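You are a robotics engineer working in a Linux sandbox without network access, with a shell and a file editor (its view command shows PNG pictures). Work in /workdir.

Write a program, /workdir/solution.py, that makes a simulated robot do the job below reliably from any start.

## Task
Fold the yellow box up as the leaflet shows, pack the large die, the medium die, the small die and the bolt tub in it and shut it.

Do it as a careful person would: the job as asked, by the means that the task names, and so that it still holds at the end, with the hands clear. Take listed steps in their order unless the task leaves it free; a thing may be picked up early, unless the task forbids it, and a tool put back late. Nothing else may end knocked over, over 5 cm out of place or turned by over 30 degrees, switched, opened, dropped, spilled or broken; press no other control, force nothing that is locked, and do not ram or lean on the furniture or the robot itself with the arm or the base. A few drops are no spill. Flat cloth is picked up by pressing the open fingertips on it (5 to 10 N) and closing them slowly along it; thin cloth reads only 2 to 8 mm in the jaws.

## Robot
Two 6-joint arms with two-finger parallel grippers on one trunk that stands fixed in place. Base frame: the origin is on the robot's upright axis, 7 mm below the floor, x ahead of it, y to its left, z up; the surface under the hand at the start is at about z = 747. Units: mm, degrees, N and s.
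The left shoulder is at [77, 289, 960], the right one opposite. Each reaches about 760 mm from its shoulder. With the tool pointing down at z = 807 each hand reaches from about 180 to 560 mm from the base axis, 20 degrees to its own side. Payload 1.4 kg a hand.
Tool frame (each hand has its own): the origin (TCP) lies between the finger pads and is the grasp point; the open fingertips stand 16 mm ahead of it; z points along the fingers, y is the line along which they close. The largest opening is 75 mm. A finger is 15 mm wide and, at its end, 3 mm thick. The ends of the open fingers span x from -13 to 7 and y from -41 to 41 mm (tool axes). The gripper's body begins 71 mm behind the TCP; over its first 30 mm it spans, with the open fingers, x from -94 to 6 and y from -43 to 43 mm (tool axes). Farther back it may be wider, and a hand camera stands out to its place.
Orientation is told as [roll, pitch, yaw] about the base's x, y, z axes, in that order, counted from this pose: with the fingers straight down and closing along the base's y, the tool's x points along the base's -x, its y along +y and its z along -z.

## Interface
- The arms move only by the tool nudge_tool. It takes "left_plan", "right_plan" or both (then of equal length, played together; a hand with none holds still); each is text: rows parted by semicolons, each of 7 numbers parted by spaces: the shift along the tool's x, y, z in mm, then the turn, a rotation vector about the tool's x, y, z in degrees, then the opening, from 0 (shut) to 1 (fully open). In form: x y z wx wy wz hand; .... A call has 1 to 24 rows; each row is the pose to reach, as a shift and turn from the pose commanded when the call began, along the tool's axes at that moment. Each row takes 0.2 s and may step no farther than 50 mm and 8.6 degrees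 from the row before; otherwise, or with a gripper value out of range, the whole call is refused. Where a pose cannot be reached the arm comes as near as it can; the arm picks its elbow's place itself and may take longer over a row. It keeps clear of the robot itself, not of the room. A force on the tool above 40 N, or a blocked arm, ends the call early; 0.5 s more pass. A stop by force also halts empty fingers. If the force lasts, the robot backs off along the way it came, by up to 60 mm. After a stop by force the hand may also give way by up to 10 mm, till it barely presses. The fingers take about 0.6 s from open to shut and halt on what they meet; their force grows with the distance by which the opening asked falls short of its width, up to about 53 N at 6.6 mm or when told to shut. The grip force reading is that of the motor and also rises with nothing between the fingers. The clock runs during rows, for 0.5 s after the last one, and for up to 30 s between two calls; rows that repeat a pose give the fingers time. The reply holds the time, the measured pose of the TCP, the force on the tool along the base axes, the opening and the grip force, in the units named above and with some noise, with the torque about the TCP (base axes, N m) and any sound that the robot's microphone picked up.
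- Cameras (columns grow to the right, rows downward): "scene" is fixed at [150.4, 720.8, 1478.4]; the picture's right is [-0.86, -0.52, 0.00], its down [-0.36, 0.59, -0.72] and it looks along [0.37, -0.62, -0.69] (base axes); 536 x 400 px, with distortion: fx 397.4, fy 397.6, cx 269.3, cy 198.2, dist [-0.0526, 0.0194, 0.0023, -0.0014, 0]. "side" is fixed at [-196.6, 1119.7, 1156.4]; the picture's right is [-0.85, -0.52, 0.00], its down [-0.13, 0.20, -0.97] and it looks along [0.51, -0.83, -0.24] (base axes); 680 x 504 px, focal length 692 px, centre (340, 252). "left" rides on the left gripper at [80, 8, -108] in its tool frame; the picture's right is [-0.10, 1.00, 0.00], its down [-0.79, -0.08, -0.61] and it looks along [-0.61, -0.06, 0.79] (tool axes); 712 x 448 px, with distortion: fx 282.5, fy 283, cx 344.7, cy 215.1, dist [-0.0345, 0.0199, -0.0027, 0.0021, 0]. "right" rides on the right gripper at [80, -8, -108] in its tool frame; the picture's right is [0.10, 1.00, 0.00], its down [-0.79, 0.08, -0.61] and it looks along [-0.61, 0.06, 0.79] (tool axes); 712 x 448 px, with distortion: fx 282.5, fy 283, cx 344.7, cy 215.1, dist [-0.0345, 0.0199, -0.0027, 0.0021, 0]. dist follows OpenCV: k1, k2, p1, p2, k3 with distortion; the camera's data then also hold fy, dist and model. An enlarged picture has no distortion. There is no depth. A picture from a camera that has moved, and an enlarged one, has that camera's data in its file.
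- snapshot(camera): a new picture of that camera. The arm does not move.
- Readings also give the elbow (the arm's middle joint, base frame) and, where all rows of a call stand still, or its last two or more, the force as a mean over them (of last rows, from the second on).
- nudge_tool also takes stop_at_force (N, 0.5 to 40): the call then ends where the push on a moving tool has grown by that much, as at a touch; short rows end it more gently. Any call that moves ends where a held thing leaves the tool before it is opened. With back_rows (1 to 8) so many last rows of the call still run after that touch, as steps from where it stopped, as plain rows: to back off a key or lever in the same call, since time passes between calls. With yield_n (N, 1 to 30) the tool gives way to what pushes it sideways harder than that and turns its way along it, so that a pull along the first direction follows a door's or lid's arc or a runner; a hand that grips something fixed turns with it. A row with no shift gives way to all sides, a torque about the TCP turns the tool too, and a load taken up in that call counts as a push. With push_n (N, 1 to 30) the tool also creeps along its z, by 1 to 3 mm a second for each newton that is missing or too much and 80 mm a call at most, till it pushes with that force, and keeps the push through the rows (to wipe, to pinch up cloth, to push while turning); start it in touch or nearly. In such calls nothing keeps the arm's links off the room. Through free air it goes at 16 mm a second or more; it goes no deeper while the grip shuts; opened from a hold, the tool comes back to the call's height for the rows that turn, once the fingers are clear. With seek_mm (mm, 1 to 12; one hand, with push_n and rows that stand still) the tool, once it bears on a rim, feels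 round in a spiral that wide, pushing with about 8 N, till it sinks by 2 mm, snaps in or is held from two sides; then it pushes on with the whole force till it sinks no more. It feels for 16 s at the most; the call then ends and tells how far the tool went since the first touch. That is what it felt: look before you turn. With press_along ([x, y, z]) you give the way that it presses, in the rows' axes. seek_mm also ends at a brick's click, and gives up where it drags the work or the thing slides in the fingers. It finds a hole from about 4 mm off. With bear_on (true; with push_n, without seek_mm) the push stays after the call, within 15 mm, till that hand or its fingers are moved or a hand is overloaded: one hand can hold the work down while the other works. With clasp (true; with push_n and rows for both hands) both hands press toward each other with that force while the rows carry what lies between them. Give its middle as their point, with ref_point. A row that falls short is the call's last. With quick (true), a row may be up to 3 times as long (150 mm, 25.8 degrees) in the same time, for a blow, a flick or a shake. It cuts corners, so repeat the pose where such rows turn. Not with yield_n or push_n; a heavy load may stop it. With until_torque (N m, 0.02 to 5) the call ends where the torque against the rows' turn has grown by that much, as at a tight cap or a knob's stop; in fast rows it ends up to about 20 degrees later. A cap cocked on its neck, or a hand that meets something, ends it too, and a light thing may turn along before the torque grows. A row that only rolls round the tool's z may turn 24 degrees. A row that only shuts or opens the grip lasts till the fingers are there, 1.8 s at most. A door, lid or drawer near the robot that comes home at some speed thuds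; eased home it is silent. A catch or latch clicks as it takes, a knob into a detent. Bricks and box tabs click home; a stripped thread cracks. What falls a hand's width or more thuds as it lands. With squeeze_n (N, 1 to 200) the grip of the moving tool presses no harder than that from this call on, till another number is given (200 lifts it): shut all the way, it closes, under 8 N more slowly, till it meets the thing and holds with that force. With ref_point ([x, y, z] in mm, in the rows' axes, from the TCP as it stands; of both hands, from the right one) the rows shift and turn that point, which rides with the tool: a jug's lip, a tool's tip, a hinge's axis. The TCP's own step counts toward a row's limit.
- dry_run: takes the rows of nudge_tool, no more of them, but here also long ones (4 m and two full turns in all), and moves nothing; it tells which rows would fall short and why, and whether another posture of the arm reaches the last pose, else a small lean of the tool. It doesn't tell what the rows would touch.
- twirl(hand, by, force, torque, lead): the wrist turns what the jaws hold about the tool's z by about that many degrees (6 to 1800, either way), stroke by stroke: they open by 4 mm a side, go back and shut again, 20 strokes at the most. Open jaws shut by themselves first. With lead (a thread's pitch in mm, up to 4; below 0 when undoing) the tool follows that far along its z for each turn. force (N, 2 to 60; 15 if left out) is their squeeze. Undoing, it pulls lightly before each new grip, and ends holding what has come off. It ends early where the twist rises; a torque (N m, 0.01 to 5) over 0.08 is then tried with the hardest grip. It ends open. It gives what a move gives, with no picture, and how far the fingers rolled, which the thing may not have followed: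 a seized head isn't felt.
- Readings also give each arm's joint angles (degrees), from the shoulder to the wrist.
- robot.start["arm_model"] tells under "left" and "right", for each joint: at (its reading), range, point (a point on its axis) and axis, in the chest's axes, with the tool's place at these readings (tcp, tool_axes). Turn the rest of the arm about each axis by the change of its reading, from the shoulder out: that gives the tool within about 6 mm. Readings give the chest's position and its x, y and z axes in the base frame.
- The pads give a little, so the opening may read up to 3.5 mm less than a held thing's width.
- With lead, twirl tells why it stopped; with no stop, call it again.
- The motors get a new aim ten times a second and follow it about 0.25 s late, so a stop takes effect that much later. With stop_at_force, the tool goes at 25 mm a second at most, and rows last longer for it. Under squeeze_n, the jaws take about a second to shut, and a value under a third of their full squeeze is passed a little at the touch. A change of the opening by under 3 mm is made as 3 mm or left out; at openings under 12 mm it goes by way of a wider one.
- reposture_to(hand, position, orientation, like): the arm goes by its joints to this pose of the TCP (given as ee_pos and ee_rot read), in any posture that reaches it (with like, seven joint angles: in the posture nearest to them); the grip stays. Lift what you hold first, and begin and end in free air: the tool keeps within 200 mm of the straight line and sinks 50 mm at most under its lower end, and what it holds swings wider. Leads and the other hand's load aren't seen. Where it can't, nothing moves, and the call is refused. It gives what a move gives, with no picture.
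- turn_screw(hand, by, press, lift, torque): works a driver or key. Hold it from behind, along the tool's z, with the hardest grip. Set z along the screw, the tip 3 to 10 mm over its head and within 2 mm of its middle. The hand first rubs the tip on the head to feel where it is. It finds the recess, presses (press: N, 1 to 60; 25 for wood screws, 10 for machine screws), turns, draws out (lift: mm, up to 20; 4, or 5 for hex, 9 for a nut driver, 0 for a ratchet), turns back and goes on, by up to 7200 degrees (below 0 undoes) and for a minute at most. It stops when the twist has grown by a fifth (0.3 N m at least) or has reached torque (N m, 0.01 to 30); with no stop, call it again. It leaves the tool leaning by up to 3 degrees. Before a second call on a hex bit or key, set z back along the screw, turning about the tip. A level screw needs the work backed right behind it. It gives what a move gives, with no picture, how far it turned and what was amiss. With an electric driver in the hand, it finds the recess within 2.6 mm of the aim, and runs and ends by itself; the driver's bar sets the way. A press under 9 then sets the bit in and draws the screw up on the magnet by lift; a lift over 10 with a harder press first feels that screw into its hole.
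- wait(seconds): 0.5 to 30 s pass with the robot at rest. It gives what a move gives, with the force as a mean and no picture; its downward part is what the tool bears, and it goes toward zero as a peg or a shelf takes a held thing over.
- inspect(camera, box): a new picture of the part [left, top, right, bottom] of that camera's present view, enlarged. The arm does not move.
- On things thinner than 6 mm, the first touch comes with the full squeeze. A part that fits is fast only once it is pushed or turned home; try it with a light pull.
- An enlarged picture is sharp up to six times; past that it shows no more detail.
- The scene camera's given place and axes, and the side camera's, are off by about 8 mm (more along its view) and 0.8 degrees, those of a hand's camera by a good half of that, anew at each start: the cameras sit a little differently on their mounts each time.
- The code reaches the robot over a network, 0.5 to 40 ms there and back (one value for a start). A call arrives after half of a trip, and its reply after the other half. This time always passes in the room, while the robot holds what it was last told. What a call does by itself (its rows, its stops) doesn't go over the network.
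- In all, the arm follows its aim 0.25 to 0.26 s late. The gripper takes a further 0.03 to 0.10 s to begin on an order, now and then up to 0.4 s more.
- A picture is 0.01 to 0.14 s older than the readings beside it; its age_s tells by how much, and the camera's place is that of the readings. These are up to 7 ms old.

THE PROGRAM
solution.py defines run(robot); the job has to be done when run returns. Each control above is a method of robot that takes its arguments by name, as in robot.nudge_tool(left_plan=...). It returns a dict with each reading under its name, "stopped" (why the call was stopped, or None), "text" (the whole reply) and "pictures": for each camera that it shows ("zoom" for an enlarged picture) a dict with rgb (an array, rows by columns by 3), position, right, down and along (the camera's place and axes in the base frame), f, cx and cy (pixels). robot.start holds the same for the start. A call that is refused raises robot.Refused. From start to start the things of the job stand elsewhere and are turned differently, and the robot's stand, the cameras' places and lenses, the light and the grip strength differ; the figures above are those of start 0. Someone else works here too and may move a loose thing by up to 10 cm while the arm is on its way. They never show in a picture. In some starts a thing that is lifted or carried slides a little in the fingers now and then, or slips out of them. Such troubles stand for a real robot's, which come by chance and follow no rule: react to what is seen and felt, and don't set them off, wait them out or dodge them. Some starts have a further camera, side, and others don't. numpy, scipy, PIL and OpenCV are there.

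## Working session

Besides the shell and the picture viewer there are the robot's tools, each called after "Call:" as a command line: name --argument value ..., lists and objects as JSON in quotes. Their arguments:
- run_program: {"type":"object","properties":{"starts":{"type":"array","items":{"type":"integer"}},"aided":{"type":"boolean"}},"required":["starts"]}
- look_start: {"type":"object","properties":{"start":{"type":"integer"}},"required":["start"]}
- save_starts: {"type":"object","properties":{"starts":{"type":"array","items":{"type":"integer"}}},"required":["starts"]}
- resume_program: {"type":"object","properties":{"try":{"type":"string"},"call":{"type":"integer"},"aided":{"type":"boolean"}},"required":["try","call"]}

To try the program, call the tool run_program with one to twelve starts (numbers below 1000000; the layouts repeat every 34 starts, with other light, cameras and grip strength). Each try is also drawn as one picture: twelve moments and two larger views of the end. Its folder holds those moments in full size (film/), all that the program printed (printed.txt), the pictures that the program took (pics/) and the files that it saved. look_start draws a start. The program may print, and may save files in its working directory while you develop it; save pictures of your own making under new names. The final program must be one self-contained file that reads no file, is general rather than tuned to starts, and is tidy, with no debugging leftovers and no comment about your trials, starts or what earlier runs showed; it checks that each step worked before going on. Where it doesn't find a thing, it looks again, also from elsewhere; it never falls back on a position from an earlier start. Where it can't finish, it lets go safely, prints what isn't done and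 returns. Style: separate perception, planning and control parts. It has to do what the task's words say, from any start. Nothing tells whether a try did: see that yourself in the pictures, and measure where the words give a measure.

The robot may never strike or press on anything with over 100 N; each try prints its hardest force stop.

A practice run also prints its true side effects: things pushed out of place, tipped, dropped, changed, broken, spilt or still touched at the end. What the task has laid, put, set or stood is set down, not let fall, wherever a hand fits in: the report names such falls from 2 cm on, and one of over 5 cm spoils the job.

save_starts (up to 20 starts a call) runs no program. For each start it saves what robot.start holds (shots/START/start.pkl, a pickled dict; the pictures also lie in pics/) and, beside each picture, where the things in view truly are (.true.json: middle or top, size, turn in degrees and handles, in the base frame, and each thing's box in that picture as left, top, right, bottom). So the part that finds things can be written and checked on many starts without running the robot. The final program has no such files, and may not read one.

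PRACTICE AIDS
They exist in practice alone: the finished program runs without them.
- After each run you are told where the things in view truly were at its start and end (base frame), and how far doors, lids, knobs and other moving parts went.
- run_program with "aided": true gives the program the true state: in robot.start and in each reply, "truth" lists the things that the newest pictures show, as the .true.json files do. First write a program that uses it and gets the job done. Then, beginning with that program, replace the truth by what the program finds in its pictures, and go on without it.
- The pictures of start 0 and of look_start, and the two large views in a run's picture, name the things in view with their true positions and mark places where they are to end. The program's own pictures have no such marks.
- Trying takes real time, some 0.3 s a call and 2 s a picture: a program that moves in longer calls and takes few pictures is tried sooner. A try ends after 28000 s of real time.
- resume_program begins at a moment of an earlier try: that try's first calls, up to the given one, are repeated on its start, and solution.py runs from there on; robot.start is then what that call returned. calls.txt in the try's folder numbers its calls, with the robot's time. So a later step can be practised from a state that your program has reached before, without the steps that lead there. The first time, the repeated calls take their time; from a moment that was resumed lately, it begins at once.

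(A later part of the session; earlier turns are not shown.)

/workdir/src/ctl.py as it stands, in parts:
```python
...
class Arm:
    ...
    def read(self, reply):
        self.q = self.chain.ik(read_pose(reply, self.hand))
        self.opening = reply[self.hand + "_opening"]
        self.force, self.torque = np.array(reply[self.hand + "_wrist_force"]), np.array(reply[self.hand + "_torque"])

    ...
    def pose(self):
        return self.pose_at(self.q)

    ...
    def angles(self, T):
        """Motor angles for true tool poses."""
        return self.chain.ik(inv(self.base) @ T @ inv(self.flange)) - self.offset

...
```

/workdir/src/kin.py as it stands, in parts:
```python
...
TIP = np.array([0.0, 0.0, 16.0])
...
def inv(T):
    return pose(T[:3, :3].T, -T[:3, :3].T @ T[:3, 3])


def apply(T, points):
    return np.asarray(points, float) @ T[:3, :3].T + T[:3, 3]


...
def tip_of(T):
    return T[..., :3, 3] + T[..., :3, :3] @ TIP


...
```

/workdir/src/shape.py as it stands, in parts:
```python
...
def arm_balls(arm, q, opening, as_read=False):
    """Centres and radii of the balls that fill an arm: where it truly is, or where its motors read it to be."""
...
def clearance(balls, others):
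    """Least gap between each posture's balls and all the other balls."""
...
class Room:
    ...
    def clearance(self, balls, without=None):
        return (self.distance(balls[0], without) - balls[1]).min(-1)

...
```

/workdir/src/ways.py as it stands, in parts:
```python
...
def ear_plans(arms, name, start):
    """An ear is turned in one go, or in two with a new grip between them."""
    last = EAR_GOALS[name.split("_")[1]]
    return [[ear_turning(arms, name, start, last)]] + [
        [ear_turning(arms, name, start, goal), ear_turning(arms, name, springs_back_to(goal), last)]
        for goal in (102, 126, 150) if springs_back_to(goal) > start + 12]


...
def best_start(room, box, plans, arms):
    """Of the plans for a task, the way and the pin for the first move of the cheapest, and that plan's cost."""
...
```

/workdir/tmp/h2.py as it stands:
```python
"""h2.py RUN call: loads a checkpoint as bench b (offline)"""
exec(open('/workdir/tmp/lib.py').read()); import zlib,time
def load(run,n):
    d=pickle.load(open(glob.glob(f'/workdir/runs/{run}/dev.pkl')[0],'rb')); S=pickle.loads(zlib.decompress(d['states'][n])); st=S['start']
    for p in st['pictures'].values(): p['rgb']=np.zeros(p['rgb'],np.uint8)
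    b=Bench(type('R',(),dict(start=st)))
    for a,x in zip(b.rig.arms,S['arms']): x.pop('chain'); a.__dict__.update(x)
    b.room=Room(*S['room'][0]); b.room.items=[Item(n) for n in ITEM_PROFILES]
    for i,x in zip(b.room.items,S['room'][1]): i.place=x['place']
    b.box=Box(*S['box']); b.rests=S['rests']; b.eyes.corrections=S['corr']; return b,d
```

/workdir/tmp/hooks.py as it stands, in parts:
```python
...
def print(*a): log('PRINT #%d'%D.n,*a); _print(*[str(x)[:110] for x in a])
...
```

Call:
run_program --starts '[7,21,26]' --aided true

```text
start 7: the program ran to its end; ended at 1178 s after 670 calls; force stops 0; side effects: none; picture: runs/110_start7/film.png
truly, at the start (base frame, mm): yellow box middle [483.0, 167.0, 750.0], turned 19.0 degrees; large die middle [570.0, -85.0, 765.0], turned 109.0 degrees; yellow box inside top [483.0, 169.0, 751.0], turned 19.0 degrees; medium die middle [538.0, -234.0, 763.0], turned 4.0 degrees; small die middle [447.0, -81.0, 762.0], turned 117.0 degrees; bolt tub middle [356.0, -157.0, 764.0], turned 23.0 degrees; yellow box left side middle [379.0, 132.0, 750.0], turned to 0.0 degrees (shut 90.0, open 0.0); yellow box left back ear middle [348.0, 222.0, 750.0], turned to 0.0 degrees (shut 90.0, open 0.0); yellow box left front ear middle [410.0, 40.0, 750.0], turned to -0.0 degrees (shut 90.0, open 0.0); yellow box back wall middle [453.0, 258.0, 750.0], turned to -0.0 degrees (shut 90.0, open 0.0); yellow box front wall middle [514.0, 76.0, 750.0], turned to -0.0 degrees (shut 90.0, open 0.0); yellow box left lid wing middle [328.0, 315.0, 750.0], turned to 0.0 degrees (shut 90.0, open 0.0); yellow box wall top middle [523.0, 51.0, 750.0], turned to -0.0 degrees (shut 90.0, open 0.0); yellow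 box inner wall middle [531.0, 25.0, 750.0], turned to 0.0 degrees (shut 90.0, open 0.0); yellow box lid middle [424.0, 344.0, 750.0], turned to -0.0 degrees (shut 90.0, open 0.0); yellow box right side middle [588.0, 203.0, 750.0], turned to 0.0 degrees (shut 90.0, open 0.0)
truly, at the end (base frame, mm): yellow box middle [409.0, 132.0, 750.0], turned -11.0 degrees; large die middle [570.0, -85.0, 765.0], turned 109.0 degrees; yellow box inside top [410.0, 133.0, 752.0], turned -11.0 degrees; medium die middle [538.0, -234.0, 763.0], turned 4.0 degrees; small die middle [446.0, -89.0, 762.0], turned 123.0 degrees; bolt tub middle [356.0, -157.0, 764.0], turned 23.0 degrees; yellow box left lid wing middle [348.0, 337.0, 750.0], turned to 0.0 degrees (shut 90.0, open 0.0); yellow box lid flap middle [462.0, 399.0, 750.0], turned to 0.3 degrees (shut 90.0, open 0.0); yellow box lid middle [445.0, 315.0, 750.0], turned to -0.0 degrees (shut 90.0, open 0.0); yellow box left back ear middle [360.0, 211.0, 778.0], turned to 90.7 degrees (shut 90.0, open 0.0); yellow box back wall middle [428.0, 226.0, 750.0], turned to 0.0 degrees (shut 90.0, open 0.0); yellow box right lid wing middle [544.0, 298.0, 750.0], turned to 0.2 degrees (shut 90.0, open 0.0); yellow box right back ear middle [484.0, 186.0, 777.0], turned to 92.4 degrees (shut 90.0, open 0.0); yellow box left side middle [321.0, 149.0, 774.0], turned to 80.5 degrees (shut 90.0, open 0.0); yellow box right side middle [497.0, 115.0, 774.0], turned to 82.5 degrees (shut 90.0, open 0.0); yellow box left front ear middle [335.0, 75.0, 779.0], turned to 85.7 degrees (shut 90.0, open 0.0)
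truly, parts that move: yellow box left side turns from 90 (shut) to 0 (open) degrees: 0 at the start, 0 to 144.8 on the way, 80.5 at the end; yellow box left back ear turns from 90 (shut) to 0 (open) degrees: 0 at the start, -22.9 to 164.8 on the way, 90.7 at the end; yellow box left front ear turns from 90 (shut) to 0 (open) degrees: -0 at the start, -22.9 to 161.8 on the way, 85.7 at the end; yellow box back wall turns from 90 (shut) to 0 (open) degrees: -0 at the start, -1.5 to 1.5 on the way, 0 at the end; yellow box front wall turns from 90 (shut) to 0 (open) degrees: -0 at the start, -5.7 to 14.2 on the way, 0.9 at the end; yellow box left lid wing turns from 90 (shut) to 0 (open) degrees: 0 at the start, 0 to 0 on the way, 0 at the end; yellow box wall top turns from 90 (shut) to 0 (open) degrees: -0 at the start, -0.6 to 14.1 on the way, -0.3 at the end; yellow box inner wall turns from 90 (shut) to 0 (open) degrees: 0 at the start, -0.7 to 12.9 on the way, -0.1 at the end
Not done: the front does not fold

start 21: the program ran to its end; ended at 1193 s after 655 calls; force stops 0; side effects: none; picture: runs/110_start21/film.png
truly, at the start (base frame, mm): yellow box middle [431.0, 101.0, 747.0], turned 10.0 degrees; large die middle [468.0, -178.0, 762.0], turned -132.0 degrees; yellow box inside top [431.0, 102.0, 748.0], turned 10.0 degrees; medium die middle [274.0, -77.0, 760.0], turned 166.0 degrees; small die middle [359.0, -219.0, 759.0], turned 170.0 degrees; bolt tub middle [445.0, -95.0, 761.0], turned 6.0 degrees; yellow box left side middle [322.0, 82.0, 747.0], turned to 0.0 degrees (shut 90.0, open 0.0); yellow box left back ear middle [306.0, 176.0, 747.0], turned to 0.0 degrees (shut 90.0, open 0.0); yellow box left front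 ear middle [339.0, -14.0, 747.0], turned to -0.0 degrees (shut 90.0, open 0.0); yellow box back wall middle [415.0, 195.0, 747.0], turned to -0.0 degrees (shut 90.0, open 0.0); yellow box front wall middle [448.0, 6.0, 747.0], turned to -0.0 degrees (shut 90.0, open 0.0); yellow box wall top middle [452.0, -21.0, 747.0], turned to -0.0 degrees (shut 90.0, open 0.0); yellow box left lid wing middle [300.0, 270.0, 747.0], turned to 0.0 degrees (shut 90.0, open 0.0); yellow box inner wall middle [457.0, -47.0, 747.0], turned to 0.0 degrees (shut 90.0, open 0.0); yellow box lid middle [399.0, 284.0, 747.0], turned to -0.0 degrees (shut 90.0, open 0.0); yellow box right side middle [540.0, 120.0, 747.0], turned to 0.0 degrees (shut 90.0, open 0.0)
truly, at the end (base frame, mm): yellow box middle [407.0, 125.0, 747.0], turned -28.0 degrees; large die middle [468.0, -178.0, 762.0], turned -132.0 degrees; yellow box inside top [408.0, 126.0, 748.0], turned -28.0 degrees; medium die middle [274.0, -77.0, 760.0], turned 166.0 degrees; small die middle [359.0, -219.0, 759.0], turned 170.0 degrees; bolt tub middle [445.0, -95.0, 761.0], turned 6.0 degrees; yellow box left lid wing middle [407.0, 339.0, 747.0], turned to 0.0 degrees (shut 90.0, open 0.0); yellow box left back ear middle [383.0, 215.0, 775.0], turned to 90.5 degrees (shut 90.0, open 0.0); yellow box lid middle [494.0, 290.0, 747.0], turned to -0.0 degrees (shut 90.0, open 0.0); yellow box lid flap middle [535.0, 366.0, 747.0], turned to 0.1 degrees (shut 90.0, open 0.0); yellow box left side middle [328.0, 167.0, 771.0], turned to 80.7 degrees (shut 90.0, open 0.0); yellow box back wall middle [452.0, 210.0, 747.0], turned to 0.0 degrees (shut 90.0, open 0.0); yellow box right back ear middle [494.0, 155.0, 774.0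], turned to 92.4 degrees (shut 90.0, open 0.0); caddy middle [486.0, 637.0, 758.0], turned -95.0 degrees; yellow box right lid wing middle [584.0, 245.0, 747.0], turned to 0.1 degrees (shut 90.0, open 0.0); yellow box left front ear middle [320.0, 92.0, 775.0], turned to 86.3 degrees (shut 90.0, open 0.0)
truly, parts that move: yellow box left side turns from 90 (shut) to 0 (open) degrees: 0 at the start, 0 to 144.3 on the way, 80.7 at the end; yellow box left back ear turns from 90 (shut) to 0 (open) degrees: 0 at the start, -20.7 to 164.6 on the way, 90.5 at the end; yellow box left front ear turns from 90 (shut) to 0 (open) degrees: -0 at the start, -20.7 to 164.4 on the way, 86.3 at the end; yellow box back wall turns from 90 (shut) to 0 (open) degrees: -0 at the start, -1.4 to 1.4 on the way, 0 at the end; yellow box front wall turns from 90 (shut) to 0 (open) degrees: -0 at the start, -5.1 to 14.3 on the way, 0.5 at the end; yellow box wall top turns from 90 (shut) to 0 (open) degrees: -0 at the start, -0.4 to 12.9 on the way, -0.3 at the end; yellow box left lid wing turns from 90 (shut) to 0 (open) degrees: 0 at the start, 0 to 0 on the way, 0 at the end; yellow box inner wall turns from 90 (shut) to 0 (open) degrees: 0 at the start, -0.4 to 11.7 on the way, -0.3 at the end
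Not done: the front does not fold

start 26: the program ran to its end; ended at 1018 s after 511 calls; force stops 0; side effects: none; picture: runs/110_start26/film.png
truly, at the start (base frame, mm): yellow box middle [409.0, 171.0, 751.0], turned 5.0 degrees; large die middle [427.0, -46.0, 766.0], turned 68.0 degrees; yellow box inside top [409.0, 173.0, 752.0], turned 5.0 degrees; medium die middle [373.0, -154.0, 764.0], turned 149.0 degrees; small die middle [546.0, -152.0, 763.0], turned -156.0 degrees; bolt tub middle [293.0, -68.0, 765.0], turned -179.0 degrees; yellow box left front ear middle [306.0, 65.0, 751.0], turned to -0.0 degrees (shut 90.0, open 0.0); yellow box left side middle [298.0, 162.0, 751.0], turned to 0.0 degrees (shut 90.0, open 0.0); yellow box inner wall middle [421.0, 22.0, 751.0], turned to 0.0 degrees (shut 90.0, open 0.0); yellow box front wall middle [417.0, 76.0, 751.0], turned to -0.0 degrees (shut 90.0, open 0.0); yellow box wall top middle [419.0, 48.0, 751.0], turned to -0.0 degrees (shut 90.0, open 0.0); yellow box left back ear middle [291.0, 257.0, 751.0], turned to 0.0 degrees (shut 90.0, open 0.0); yellow box back wall middle [401.0, 267.0, 751.0], turned to -0.0 degrees (shut 90.0, open 0.0); yellow box right front ear middle [527.0, 83.0, 751.0], turned to -0.0 degrees (shut 90.0, open 0.0); yellow box left lid wing middle [293.0, 352.0, 751.0], turned to 0.0 degrees (shut 90.0, open 0.0); yellow box right side middle [519.0, 180.0, 751.0], turned to 0.0 degrees (shut 90.0, open 0.0)
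truly, at the end (base frame, mm): yellow box middle [398.0, 176.0, 751.0], turned 7.0 degrees; large die middle [442.0, -15.0, 766.0], turned 43.0 degrees; yellow box inside top [398.0, 178.0, 753.0], turned 7.0 degrees; medium die middle [373.0, -154.0, 764.0], turned 149.0 degrees; small die middle [546.0, -152.0, 763.0], turned -156.0 degrees; bolt tub middle [293.0, -68.0, 765.0], turned -179.0 degrees; yellow box lid middle [376.0, 361.0, 751.0], turned to 0.2 degrees (shut 90.0, open 0.0); yellow box lid flap middle [365.0, 446.0, 751.0], turned to 0.0 degrees (shut 90.0, open 0.0); yellow box right lid wing middle [475.0, 376.0, 751.0], turned to 0.0 degrees (shut 90.0, open 0.0); yellow box left lid wing middle [276.0, 352.0, 751.0], turned to 0.0 degrees (shut 90.0, open 0.0); yellow box back wall middle [387.0, 271.0, 751.0], turned to -0.3 degrees (shut 90.0, open 0.0); yellow box right back ear middle [452.0, 251.0, 778.0], turned to 91.3 degrees (shut 90.0, open 0.0); yellow box left back ear middle [328.0, 236.0, 778.0], turned to 90.4 degrees (shut 90.0, open 0.0); yellow box right side middle [487.0, 187.0, 775.0], turned to 83.9 degrees (shut 90.0, open 0.0); yellow box left side middle [310.0, 165.0, 775.0], turned to 83.5 degrees (shut 90.0, open 0.0); caddy middle [392.0, 673.0, 762.0], turned -85.0 degrees
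truly, parts that move: yellow box left front ear turns from 90 (shut) to 0 (open) degrees: -0 at the start, -25.2 to -0 on the way, -9.7 at the end; yellow box left side turns from 90 (shut) to 0 (open) degrees: 0 at the start, 0 to 145.6 on the way, 83.5 at the end; yellow box inner wall turns from 90 (shut) to 0 (open) degrees: 0 at the start, 0 to 3.4 on the way, 0.2 at the end; yellow box front wall turns from 90 (shut) to 0 (open) degrees: -0 at the start, -7 to 0.6 on the way, 0.1 at the end; yellow box wall top turns from 90 (shut) to 0 (open) degrees: -0 at the start, -0.2 to 1.7 on the way, -0.2 at the end; yellow box left back ear turns from 90 (shut) to 0 (open) degrees: 0 at the start, -25.2 to 164.5 on the way, 90.4 at the end; yellow box back wall turns from 90 (shut) to 0 (open) degrees: -0 at the start, -0.7 to 1.9 on the way, -0.3 at the end; yellow box right front ear turns from 90 (shut) to 0 (open) degrees: -0 at the start, -30.4 to -0 on the way, -11.4 at the end
Trying again: something is in the right hand's way
Trying again: something is in the right hand's way
Trying again: something is in the right hand's way
Trying again: something is in the right hand's way
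Trying again: something is in the right hand's way
Trying again: something is in the right hand's way
Trying again: something is in the right hand's way
Not done: the far_front_ear does not fold
```

```bash
cd /workdir; python tmp/lg.py 110 | cut -c1-210
```

```text
== 110_start21 
#59 near_side l:
   bent 17 7#72 tip [-99.1   1.4  17.9] dev [-4.4  1.4 -4. ] op 52.1 ns=46 18
#77 near_side l:
   bent 20 8#84 tip [-96.7   2.2  17. ] dev [-5.8  2.2 -3.9] op 48.8 ns=64 29
#89 near_side l:
   bent 24 9#96 tip [-98.4   5.3  15.2] dev [-31.8   5.3   8.6] op 38.3 ns=76 39
#101 near_side l:
   bent 28 10#107 tip [-74.8   5.5   4.9] dev [-12.    5.5  -2. ] op 9.7 ns=135 73
#112 near_side l:
   bent 52 17#118 tip [-61.7   4.7   7.4] dev [-20.1   4.7  -1.5] op 16.9 ns=142 nfe=-16 nbe=-16 79 82
  examined#130 ns=82 nfe=-3
#130 near_side l:
   bent 53 17#138 tip [-55.1   3.1   8.8] dev [-14.8   3.   -0.2] op 22.4 top=-0 ns=142 nfe=-16 nbe=-16 81 83
  examined#150 ns=83
#150 near_side l:
   bent 53 17#158 tip [-53.2   3.    9.2] dev [-12.9   3.    0.2] op 24.2 top=-0 ns=143 nfe=-17 nbe=-17 81 81
  examined#170 ns=81 nfe=-4 nbe=-4
#170 near_side l:
   bent 53 17#178 tip [-58.3   3.9   8. ] dev [-18.    3.9  -1. ] op 19.4 top=-0 ns=143 nfe=-19 nbe=-19 82 83
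  examined#190 top=3 ns=83 nfe=-3
#190 near_side l:
   bent 53 17#197 tip [-57.3   3.8   8.4] dev [-16.9   3.8  -0.6] op 19.6 top=-0 ns=144 nfe=-21 nbe=-21 83 85
  examined#209 top=4 ns=85 nfe=-5 nbe=-4
#209 far_side l:
   bent 17 7#221 tip [88.6 40.1 13.7] dev [-6.   0.1 -8.1] op 52.4 top=-0 fs=46 18
#227 far_side l:
   bent 20 8#232 tip [86.2 40.3 12.8] dev [-4.8  0.3 -8. ] op 49.1 top=-0 ns=84 fs=63 28
#238 far_side l:
   bent 23 9#244 tip [71.4 39.9 -1.3] dev [ 4.4 -0.1 -7.8] op 7.0 top=-0 ns=84 fs=123 64
#250 far_side l:
   bent 44 15#255 tip [51.4 40.3  2. ] dev [ 3.   0.3 -6.2] op 16.7 top=-0 ns=84 fs=141 ffe=-12 fbe=-12 77
#261 far_side l:
   bent 53 17#268 tip [43.8 40.7  3.9] dev [ 3.5  0.7 -5. ] op 21.1 top=-0 ns=84 fs=144 ffe=-18 fbe=-18 80
#274 far_side l:
   bent 53 17#279 tip [43.7 40.8  4.3] dev [ 3.4  0.8 -4.7] op 18.7 top=-0 ns=83 fs=147 ffe=-23 fbe=-23 83
#285 far_side l:
   bent 53 17#290 tip [39.9 41.1  2. ] dev [-0.4  1.1 -7. ] op 22.7 top=-0 ns=83 fs=146 ffe=-24 fbe=-24 84
#296 far_side l:
   bent 53 17#301 tip [41.2 41.2  3.4] dev [ 0.9  1.2 -5.5] op 22.0 top=-0 ns=83 fs=146 ffe=-25 fbe=-25 85
#307 far_side l:
   bent 53 17#314 tip [42.2 41.3  3.5] dev [ 1.9  1.3 -5.4] op 18.7 top=-0 ns=83 fs=148 ffe=-27 fbe=-27 86
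  examined#328 ns=86 nfe=-5 nbe=-4 fs=86 ffe=-10 fbe=-10
#328 far_back_ear l: 84 85
  examined#352 ns=86 nfe=-5 nbe=-5 fs=85 ffe=-10 fbe=85
#352 far_back_ear l: 92 93
  examined#379 ns=86 nfe=-5 nbe=-5 fs=86 ffe=-10 fbe=93
#379 near_front_ear r: 87
#396 near_back_ear l: 91
#414 carry l to (370,120,-20)
#425 far_front_ear r: 64 76 [#462 moved 23/8] 79
  examined#472 ns=81 nfe=86 nbe=91 fs=84 ffe=79 fbe=92
  examined#482 ns=81 nfe=86 nbe=91 fs=84 ffe=79 fbe=92
#482 rim r:
   pried#495 tip [   1.  -147.2   48.1] dev [ 1.  -1.7 -7.6] op 24.2 front=14 top=12 inner=11 0,0
#501 rim r:
   pried#510 tip [   2.6 -146.4   49.3] dev [ 2.6 -0.9 -6.4] op 24.2 front=14 top=13 inner=12 fbe=92 0,0
#516 rim r:
   pried#525 tip [   3.3 -147.5   47. ] dev [ 3.3 -2.  -8.7] op 24.2 front=13 top=12 inner=11 fbe=92 0,0
#531 rim r:
   pried#541 tip [   2.4 -147.    48. ] dev [ 2.4 -1.5 -7.7] op 24.2 front=14 top=12 inner=11 fbe=92 0,0
#547 rim r:
   pried#556 tip [   3.2 -147.    47.6] dev [ 3.2 -1.5 -8.1] op 24.2 front=13 top=12 inner=11 fbe=92 0,0
#562 rim r:
   pried#573 tip [   2.4 -146.6   48.1] dev [ 2.4 -1.1 -7.6] op 24.2 front=14 top=12 inner=11 fbe=92 0,0
#579 front r:
   upright#590 tip [ -0.5 -42.6  87.8] dev [-0.5 11.5  2.8] op 23.8 fbe=92 0,-0
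#596 front r:
   upright#607 tip [  0.2 -41.5  88.3] dev [ 0.3 12.6  3.3] op 23.8 fbe=92 0,-0
#613 front r:
   upright#626 tip [  0.3 -40.9  88.5] dev [ 0.3 13.1  3.5] op 23.8 fbe=92 0,-0
#632 front r:
   upright#643 tip [  0.  -41.5  88.5] dev [ 0.  12.5  3.5] op 23.8 fbe=92 0,-0
PRINT #649 Not done: the front does not fold
END #655 t=1194 wall 1158
== 110_start26 
#62 far_side l:
   bent 17 7#72 tip [87.8 42.1 13.3] dev [-6.9  2.1 -7.5] op 53.8 fs=13 13
#78 near_side l:
   bent 17 7#95 tip [-93.5  -0.8  18.5] dev [ 1.3 -0.8 -2.4] op 52.1 ns=17 17
#100 far_side l:
   bent 18 7#108 tip [87.9 41.4 12.6] dev [-4.6  1.4 -7.6] op 49.8 fs=55 23
#114 near_side l:
   bent 19 8#122 tip [-94.7   0.2  18.2] dev [-3.4  0.2 -1.7] op 49.6 ns=64 29
#127 near_side l:
   bent 23 9#134 tip [-79.9   3.3   9.4] dev [-13.2   3.3   3.9] op 19.9 ns=114 57
#139 near_side l:
   bent 39 13#146 tip [-68.7   2.7   8.1] dev [-15.9   2.7   1.3] op 12.9 ns=138 nfe=-6 nbe=-6 73
#151 near_side l:
   bent 52 17#158 tip [-60.4   2.3   9.2] dev [-18.8   2.3   1.4] op 18.1 ns=142 nfe=-16 nbe=-16 80
#163 near_side l:
   bent 53 17#170 tip [-57.6   2.5   9.8] dev [-17.3   2.5   1.9] op 19.6 top=-0 ns=143 nfe=-19 nbe=-19 82
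#175 near_side l:
   bent 53 17#184 tip [-62.6   2.5   9.1] dev [-22.3   2.5   1.2] op 16.9 top=-0 ns=139 nfe=-10 nbe=-10 83
#189 far_side l:
   bent 21 8#198 tip [84.7 42.  12.3] dev [-4.3  2.  -7.1] op 47.3 top=-0 fs=69 31
#204 near_side l:
   bent 53 17#211 tip [-56.5   3.1   9.6] dev [-16.2   3.1   1.7] op 19.2 top=-0 ns=146 nfe=-25 nbe=-25 84
#216 near_side l:
   bent 53 17#224 tip [-62.3   1.6   8.9] dev [-22.    1.5   0.9] op 16.9 top=-0 ns=140 nfe=-14 nbe=-14 85
#229 far_side l:
   bent 24 9#239 tip [64.1 41.5 -3.4] dev [-2.3  1.5 -8.9] op 8.0 top=-0 fs=136 ffe=-1 fbe=-1 69
#245 far_side l:
   bent 48 16#254 tip [50.7 41.1  0.2] dev [ 5.6  1.1 -7.3] op 16.7 front=0 top=-0 fs=140 ffe=-5 fbe=-6 81 [#260 moved 5/0]
#260 far_side l:
   bent 53 17#267 tip [44.9 -0.1  6.4] dev [ 4.6 -0.1 -1.6] op 23.2 front=0 top=-0 fs=145 ffe=-21 fbe=-21 82
#273 far_side l:
   bent 53 17#280 tip [45.6  1.7  5.4] dev [ 5.3  1.7 -2.6] op 19.6 front=0 top=-0 fs=149 ffe=-28 fbe=-28 85
#286 far_side l:
   bent 53 17#293 tip [44.3  1.5  5.4] dev [ 4.   1.5 -2.6] op 19.8 front=0 top=-0 fs=149 ffe=-30 fbe=-30 86
  examined#308 ns=85 nfe=-11 nbe=-10 fs=86 ffe=-11 fbe=-12
#308 far_back_ear l: 84 89
#344 near_back_ear l: 90
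#361 far_front_ear l:
   settle#364 r [12.1, 11.5]
PRINT #364 Trying again: something is in the right hand's way
  examined#377 ns=83 nfe=-10 nbe=90 fs=84 ffe=-11 fbe=90
   find#379 2 ['l2', 'm3', 's2', 'b2']
   find#382 3 ['l2', 's2', 'm2', 'b3']
#382 far_front_ear l:
   settle#385 r [13.5, 13.2]
PRINT #385 Trying again: something is in the right hand's way
  examined#397 ns=83 nfe=-10 nbe=90 fs=84 ffe=-11 fbe=92
   find#399 2 ['l2', 'm3', 's2', 'b2']
   find#401 3 ['m3', 'l2', 's2', 'b2']
   find#403 4 ['l2', 's2', 'm2', 'b2']
#403 far_front_ear l:
   settle#406 r [14.4, 12.7]
PRINT #406 Trying again: something is in the right hand's way
  examined#418 ns=83 nfe=-10 nbe=90 fs=84 ffe=-11 fbe=93
   find#420 2 ['l2', 'm3', 's2', 'b2']
   find#422 3 ['l2', 'm3', 's2', 'b2']
   find#424 4 ['s2', 'l2', 'm2', 'b2']
#424 far_front_ear l:
   settle#427 r [15.8, 14.1]
PRINT #427 Trying again: something is in the right hand's way
  examined#439 ns=83 nfe=-10 nbe=90 fs=84 ffe=-11 fbe=93
   find#441 2 ['l1', 'm3', 's2', 'b2']
   find#443 3 ['m3', 'l1', 's2', 'b2']
   find#445 4 ['s2', 'l2', 'm2', 'b2']
#445 far_front_ear l:
   settle#448 r [15.9, 15.5]
PRINT #448 Trying again: something is in the right hand's way
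  examined#460 ns=83 nfe=-10 nbe=90 fs=84 ffe=-11 fbe=94
   find#462 2 ['l2', 'm3', 's2', 'b2']
   find#464 3 ['m3', 'l2', 's2', 'b2']
   find#466 4 ['l2', 's2', 'm2', 'b2']
#466 far_front_ear l:
   settle#469 r [16.6, 14.9]
PRINT #469 Trying again: something is in the right hand's way
  examined#481 ns=83 nfe=-10 nbe=90 fs=84 ffe=-11 fbe=94
   find#483 2 ['l2', 's2', 'm3', 'b2']
   find#485 3 ['m2', 'l2', 's2', 'b2']
   find#487 4 ['l2', 's1', 'm2', 'b3']
#487 far_front_ear l:
   settle#490 r [18.2, 16.4]
PRINT #490 Trying again: something is in the right hand's way
  examined#502 ns=83 nfe=-10 nbe=90 fs=84 ffe=-11 fbe=94
   find#504 2 ['l1', 'm3', 's2', 'b2']
   find#506 3 ['m3', 's2', 'l2', 'b3']
PRINT #506 Not done: the far_front_ear does not fold
END #511 t=1018 wall 917
== 110_start7 
#59 near_side l:
   bent 17 7#72 tip [-89.4   3.4  16.8] dev [ 5.3  3.4 -6.1] op 52.2  0
#77 near_side l:
   bent 17 7#89 tip [-88.6   4.1  16.5] dev [ 6.1  4.1 -6.4] op 52.5  0
#94 near_side l:
   bent 17 7#107 tip [-96.6   4.1  17.7] dev [-1.8  4.1 -5.3] op 53.3 ns=46 18
#112 near_side l:
   bent 20 8#118 tip [-94.7   3.2  16.6] dev [-3.8  3.2 -5.2] op 49.2 ns=65 29
#123 near_side l:
   bent 23 9#130 tip [-97.    5.5  15. ] dev [-30.4   5.5   7.4] op 38.5 top=-0 ns=76 38
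#135 near_side l:
   bent 27 10#140 tip [-77.1   3.9   5.4] dev [-14.    3.9  -2.5] op 11.8 top=-0 ns=125 72
#145 near_side l:
   bent 51 17#150 tip [-57.9   4.4   7.9] dev [-15.6   4.4  -1.9] op 18.1 top=-0 ns=143 nfe=-16 nbe=-16 82
#155 near_side l:
   bent 53 17#160 tip [-56.3   3.7   8. ] dev [-16.    3.7  -2. ] op 18.9 top=-0 ns=143 nfe=-19 nbe=-19 83
#165 near_side l:
   bent 53 17#172 tip [-53.    3.7   8.5] dev [-12.7   3.7  -1.5] op 21.8 top=-0 ns=144 nfe=-20 nbe=-20 84
#177 near_side l:
   bent 53 17#182 tip [-55.2   3.3   8. ] dev [-14.9   3.3  -2. ] op 19.2 top=-0 ns=145 nfe=-23 nbe=-23 85
#187 near_side l:
   bent 53 17#192 tip [-51.    2.4   8.8] dev [-10.6   2.4  -1.2] op 22.9 top=-0 ns=145 nfe=-23 nbe=-23 85
#197 far_side l:
   bent 17 7#211 tip [83.9 45.  13.3] dev [-10.9   5.   -9.6] op 52.5 top=-0 fs=3 3
#217 far_side l:
   bent 17 7#229 tip [90.5 45.  13.8] dev [-4.  5. -9.] op 51.8 top=-0 ns=84 fs=49 19
#235 far_side l:
   bent 20 8#241 tip [86.7 44.1 13.3] dev [-3.7  4.1 -8.4] op 49.2 top=-0 ns=84 fs=67 30
#247 far_side l:
   bent 24 9#253 tip [68.9 47.5 -3.5] dev [  2.7   7.5 -11.1] op 11.5 ns=84 fs=124 64
#259 far_side l:
   bent 44 15#267 tip [56.  46.9  2.6] dev [ 7.8  6.9 -6.7] op 14.4 ns=84 fs=138 ffe=-3 fbe=-3 79
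#273 far_side l:
   bent 53 17#281 tip [45.6 46.5  1.7] dev [ 5.3  6.5 -8.3] op 18.9 ns=84 fs=145 ffe=-18 fbe=-18 82
#287 far_side l:
   bent 53 17#294 tip [45.2 47.3  1.6] dev [ 4.9  7.3 -8.4] op 18.9 ns=84 fs=145 ffe=-21 fbe=-22 84
#300 far_side l:
   bent 53 17#307 tip [42.6 46.2  1.4] dev [ 2.3  6.2 -8.5] op 21.8 ns=84 fs=145 ffe=-22 fbe=-22 84
#313 far_side l:
   bent 53 17#319 tip [43.4 48.4  1.8] dev [ 3.1  8.4 -8.2] op 20.0 ns=84 fs=146 ffe=-22 fbe=-24 85
#325 far_side l:
   bent 53 17#331 tip [44.6 46.8  1.8] dev [ 4.2  6.8 -8.1] op 18.1 ns=84 fs=147 ffe=-24 fbe=-26 86
  examined#346 top=4 ns=86 nfe=-8 nbe=-8 fs=86 ffe=-9 fbe=-7
#346 far_back_ear l: 82 83
  examined#373 top=5 ns=86 nfe=-8 nbe=-8 fs=84 ffe=-9 fbe=83
#373 near_back_ear l: 91
#389 far_back_ear l: 93
#406 carry l to (400,140,-10)
#417 far_front_ear l:
   settle#427 l [11.1, 5.8, 1.7] 75 [#435 moved 11/4]
#436 far_front_ear l:
   settle#449 l [10.8, 3.5, 3.1, 4.9, 6.1] 85
#458 carry l to (400,140,-10)
#467 near_front_ear l: 85
  examined#495 top=4 ns=80 nfe=85 nbe=90 fs=83 ffe=87 fbe=91
#495 rim r:
   pried#507 tip [ -15.4 -147.6   46.7] dev [-0.4 -2.1 -9.1] op 24.4 front=14 top=13 inner=12 fbe=92 -1,3
#513 rim r:
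   pried#523 tip [ -16.5 -146.7   47.2] dev [-1.5 -1.2 -8.5] op 24.4 front=13 top=14 inner=13 ffe=88 fbe=92 -1,3
#529 rim r:
   pried#540 tip [ -15.6 -147.1   46.8] dev [-0.6 -1.6 -8.9] op 24.4 front=13 top=13 inner=12 fs=82 ffe=88 fbe=92 -1,3
#546 rim r:
   pried#556 tip [ -13.7 -109.6   60.8] dev [ 1.3 35.9  5.1] op 24.1 inner=-1 fs=82 ffe=88 fbe=92 -1,3
#562 rim r:
   pried#573 tip [ -15.5 -145.9   48.5] dev [-0.5 -0.4 -7.2] op 24.4 front=14 top=14 inner=13 ffe=88 fbe=92 -1,4
#579 rim r:
   pried#589 tip [ -15.9 -145.9   48. ] dev [-0.9 -0.4 -7.7] op 24.4 front=14 top=14 inner=13 fs=82 ffe=88 fbe=92 -1,3
#595 front r:
   upright#605 tip [-15.8 -41.5  86.8] dev [-0.8 12.6  1.8] op 24.1 inner=-0 fs=82 ffe=88 -0,2
#611 front r:
   upright#624 tip [-15.2 -41.9  86.9] dev [-0.2 12.2  1.9] op 23.7 inner=-0 fbe=92 0,1
#630 front r:
   upright#640 tip [-14.8 -42.7  86.4] dev [ 0.2 11.3  1.4] op 23.7 fbe=92 -0,2
#646 front r:
   upright#658 tip [-14.6 -41.7  86.4] dev [ 0.4 12.4  1.4] op 23.7 inner=-0 fbe=92 -0,2
PRINT #664 Not done: the front does not fold
END #670 t=1178 wall 1166
```

```bash
cd /workdir
grep "^#361\|^#382" runs/110_start26/dev.txt; cat > tmp/t3.py <<'EOF'
exec(open('/workdir/tmp/h2.py').read())
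b,d=load('110_start26',382); L,R=b.rig.arms
way,pin,c=best_start(b.room,b.box,ear_plans(b.rig.arms,'far_front_ear',-11),b.rig.arms); print(c,pin)
T=b.box.pose@pin; q=R.angles(T); print(q,b.room.clearance(arm_balls(R,q,0)),[(i.name,apply(inv(b.box.pose),i.place)) for i in b.room.items])
for n,k,r in d['calls']:
    if 382<n<=386: R.read(r); print(n,k,R.q,tip_of(inv(T)@R.pose)-TIP,R.force,[k for k in r if 'reach' in k])
print(R.angles(T@pose(p=(0,0,-12))))
EOF
python tmp/t3.py; sed -n 1,58p src/shape.py
```

```text
#361 t=677/631 far_front_ear l (1, 24, 164.0) pin [   0. -152.] tilt 40
#382 t=725/667 far_front_ear l (1, 24, 164.0) pin [   0. -152.] tilt 40
4.798324228016952 [[  -0.6    0.8    0.3   -5.1]
 [   0.8    0.3    0.6 -160.9]
 [   0.3    0.6   -0.8   17.2]
 [   0.     0.     0.     1. ]]
[ 29.4  42.1 118.7 -17.9  66.1  89.3] -18.516636237357375 [('large die', array([   4.3, -218.4,    0. ])), ('medium die', array([ -62.4, -323.1,    0. ])), ('small die', array([ 108.2, -341.3,    0. ])), ('bolt tub', array([-133. , -228.9,    0. ]))]
383 nudge_tool [ 25.6  30.  126.8 -12.4  64.   86.3] [ -0.5  -4.1 -57.6] [-0.4  0.8  2.4] []
384 nudge_tool [ 29.   38.7 120.4 -18.4  64.9  89.1] [  6.1  11.5 -15.5] [-3.9 -2.1  6.4] []
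385 nudge_tool [ 28.7  38.9 120.2 -18.3  64.9  88.9] [  3.4  12.2 -15.6] [-6.9 -2.2  7.2] []
386 nudge_tool [ 28.6  38.9 120.2 -18.3  64.8  88.8] [  3.4  12.2 -15.6] [-5.4 -1.8  6.9] []
[ 28.7  39.6 120.4 -16.9  65.8  88.6]
TRUNK_FRONT, TRUNK_TOP = 183.0, 858.0
FINGER_SECTIONS = ((14.5, -6, 3), (3, -15, 4.5), (-9, -26, 6.5), (-23, -43, 12), (-37, -64, 18), (-52, -90, 24))


def hand_balls(opening, hand):
    """The gripper as balls (x, y, z, radius) in the tool frame."""
    fingers = [(x, s * (opening + thick) / 2, z, thick / 2) for s in (-1, 1) for z, back, thick in FINGER_SECTIONS
               for x in np.linspace(6 - thick / 2, back + thick / 2, 2 + int(-back / 20))]
    body = [(x, y, -72, 13) for x in (-83, -58, -32, -6) for y in (-28, 0, 28)]
    motor = [(-43, 0, z, 28) for z in (-100, -125, -150, -175)]
    camera = [(x, 0, -125, 8) for x in (0, 25, 50)] + [(80, 8 if hand == "left" else -8, -120, 17)]
    return np.array(fingers + body + motor + camera, float)


def arm_balls(arm, q, opening, as_read=False):
    """Centres and radii of the balls that fill an arm: where it truly is, or where its motors read it to be."""
    chain = arm.chain
    F = chain.frames(q if as_read else q + arm.offset)
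    shoulder, elbow, wrist, swivel = (turned(F[i][..., :3, :3], chain.points[i]) + F[i][..., :3, 3] for i in (1, 2, 3, 4))
    links = [swivel, (swivel + wrist) / 2, wrist] + [wrist + (elbow - wrist) * s for s in np.linspace(0.15, 1, 7)]
    links += [elbow + (shoulder - elbow) * s for s in np.linspace(0.2, 1, 5)]
    hand, T = hand_balls(opening, arm.hand), F[-1] @ chain.tool
    centres = hand[:, :3] @ np.swapaxes(T[..., :3, :3], -1, -2) + T[..., None, :3, 3]
    return np.concatenate([centres, np.stack(links, -2)], -2), np.r_[hand[:, 3], 47, 44, 55, [45] * 12]


def trunk_clearance(balls):
    centres, radii = balls
    return (np.maximum(centres[..., 0] - TRUNK_FRONT, centres[..., 2] - TRUNK_TOP) - radii).min(-1)


def clearance(balls, others):
    """Least gap between each posture's balls and all the other balls."""
    (a, ra), (b, rb) = balls, others
    b, rb = b.reshape(-1, 3).astype(np.float32), np.broadcast_to(rb, b.shape[:-1]).ravel().astype(np.float32)
    a = a.astype(np.float32)
    squared = (a * a).sum(-1)[..., None] - 2 * a @ b.T + (b * b).sum(-1)
    return ((np.sqrt(np.abs(squared)) - rb).min(-1) - ra).min(-1)


def arm_clearance(arm, q, opening, other, other_q, other_opening):
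    """Gap between postures of one arm and all given postures of the other, both truly and as the robot reckons it."""
    return np.minimum(*(clearance(arm_balls(arm, q, opening, as_read), arm_balls(other, other_q, other_opening, as_read))
                        for as_read in (False, True)))


class Room:
    """A map of the table and of what stands on it, other than the box."""
    CELL = 6.0
    CORNER = np.array([0.0, -720.0])
    CELLS = np.stack(np.meshgrid(np.arange(170), np.arange(260), indexing="ij"), -1) * CELL + CORNER

    def __init__(self, level, table, fixtures):
        self.level, self.items = level, []
        self.inset = (distance_transform_edt(table) - distance_transform_edt(~table)) * self.CELL
        free = fixtures[..., None] <= np.arange(70) * self.CELL
        free[0, 0] = False
        self.field = ((distance_transform_edt(free) - 0.5) * self.CELL).astype(np.float32)
```

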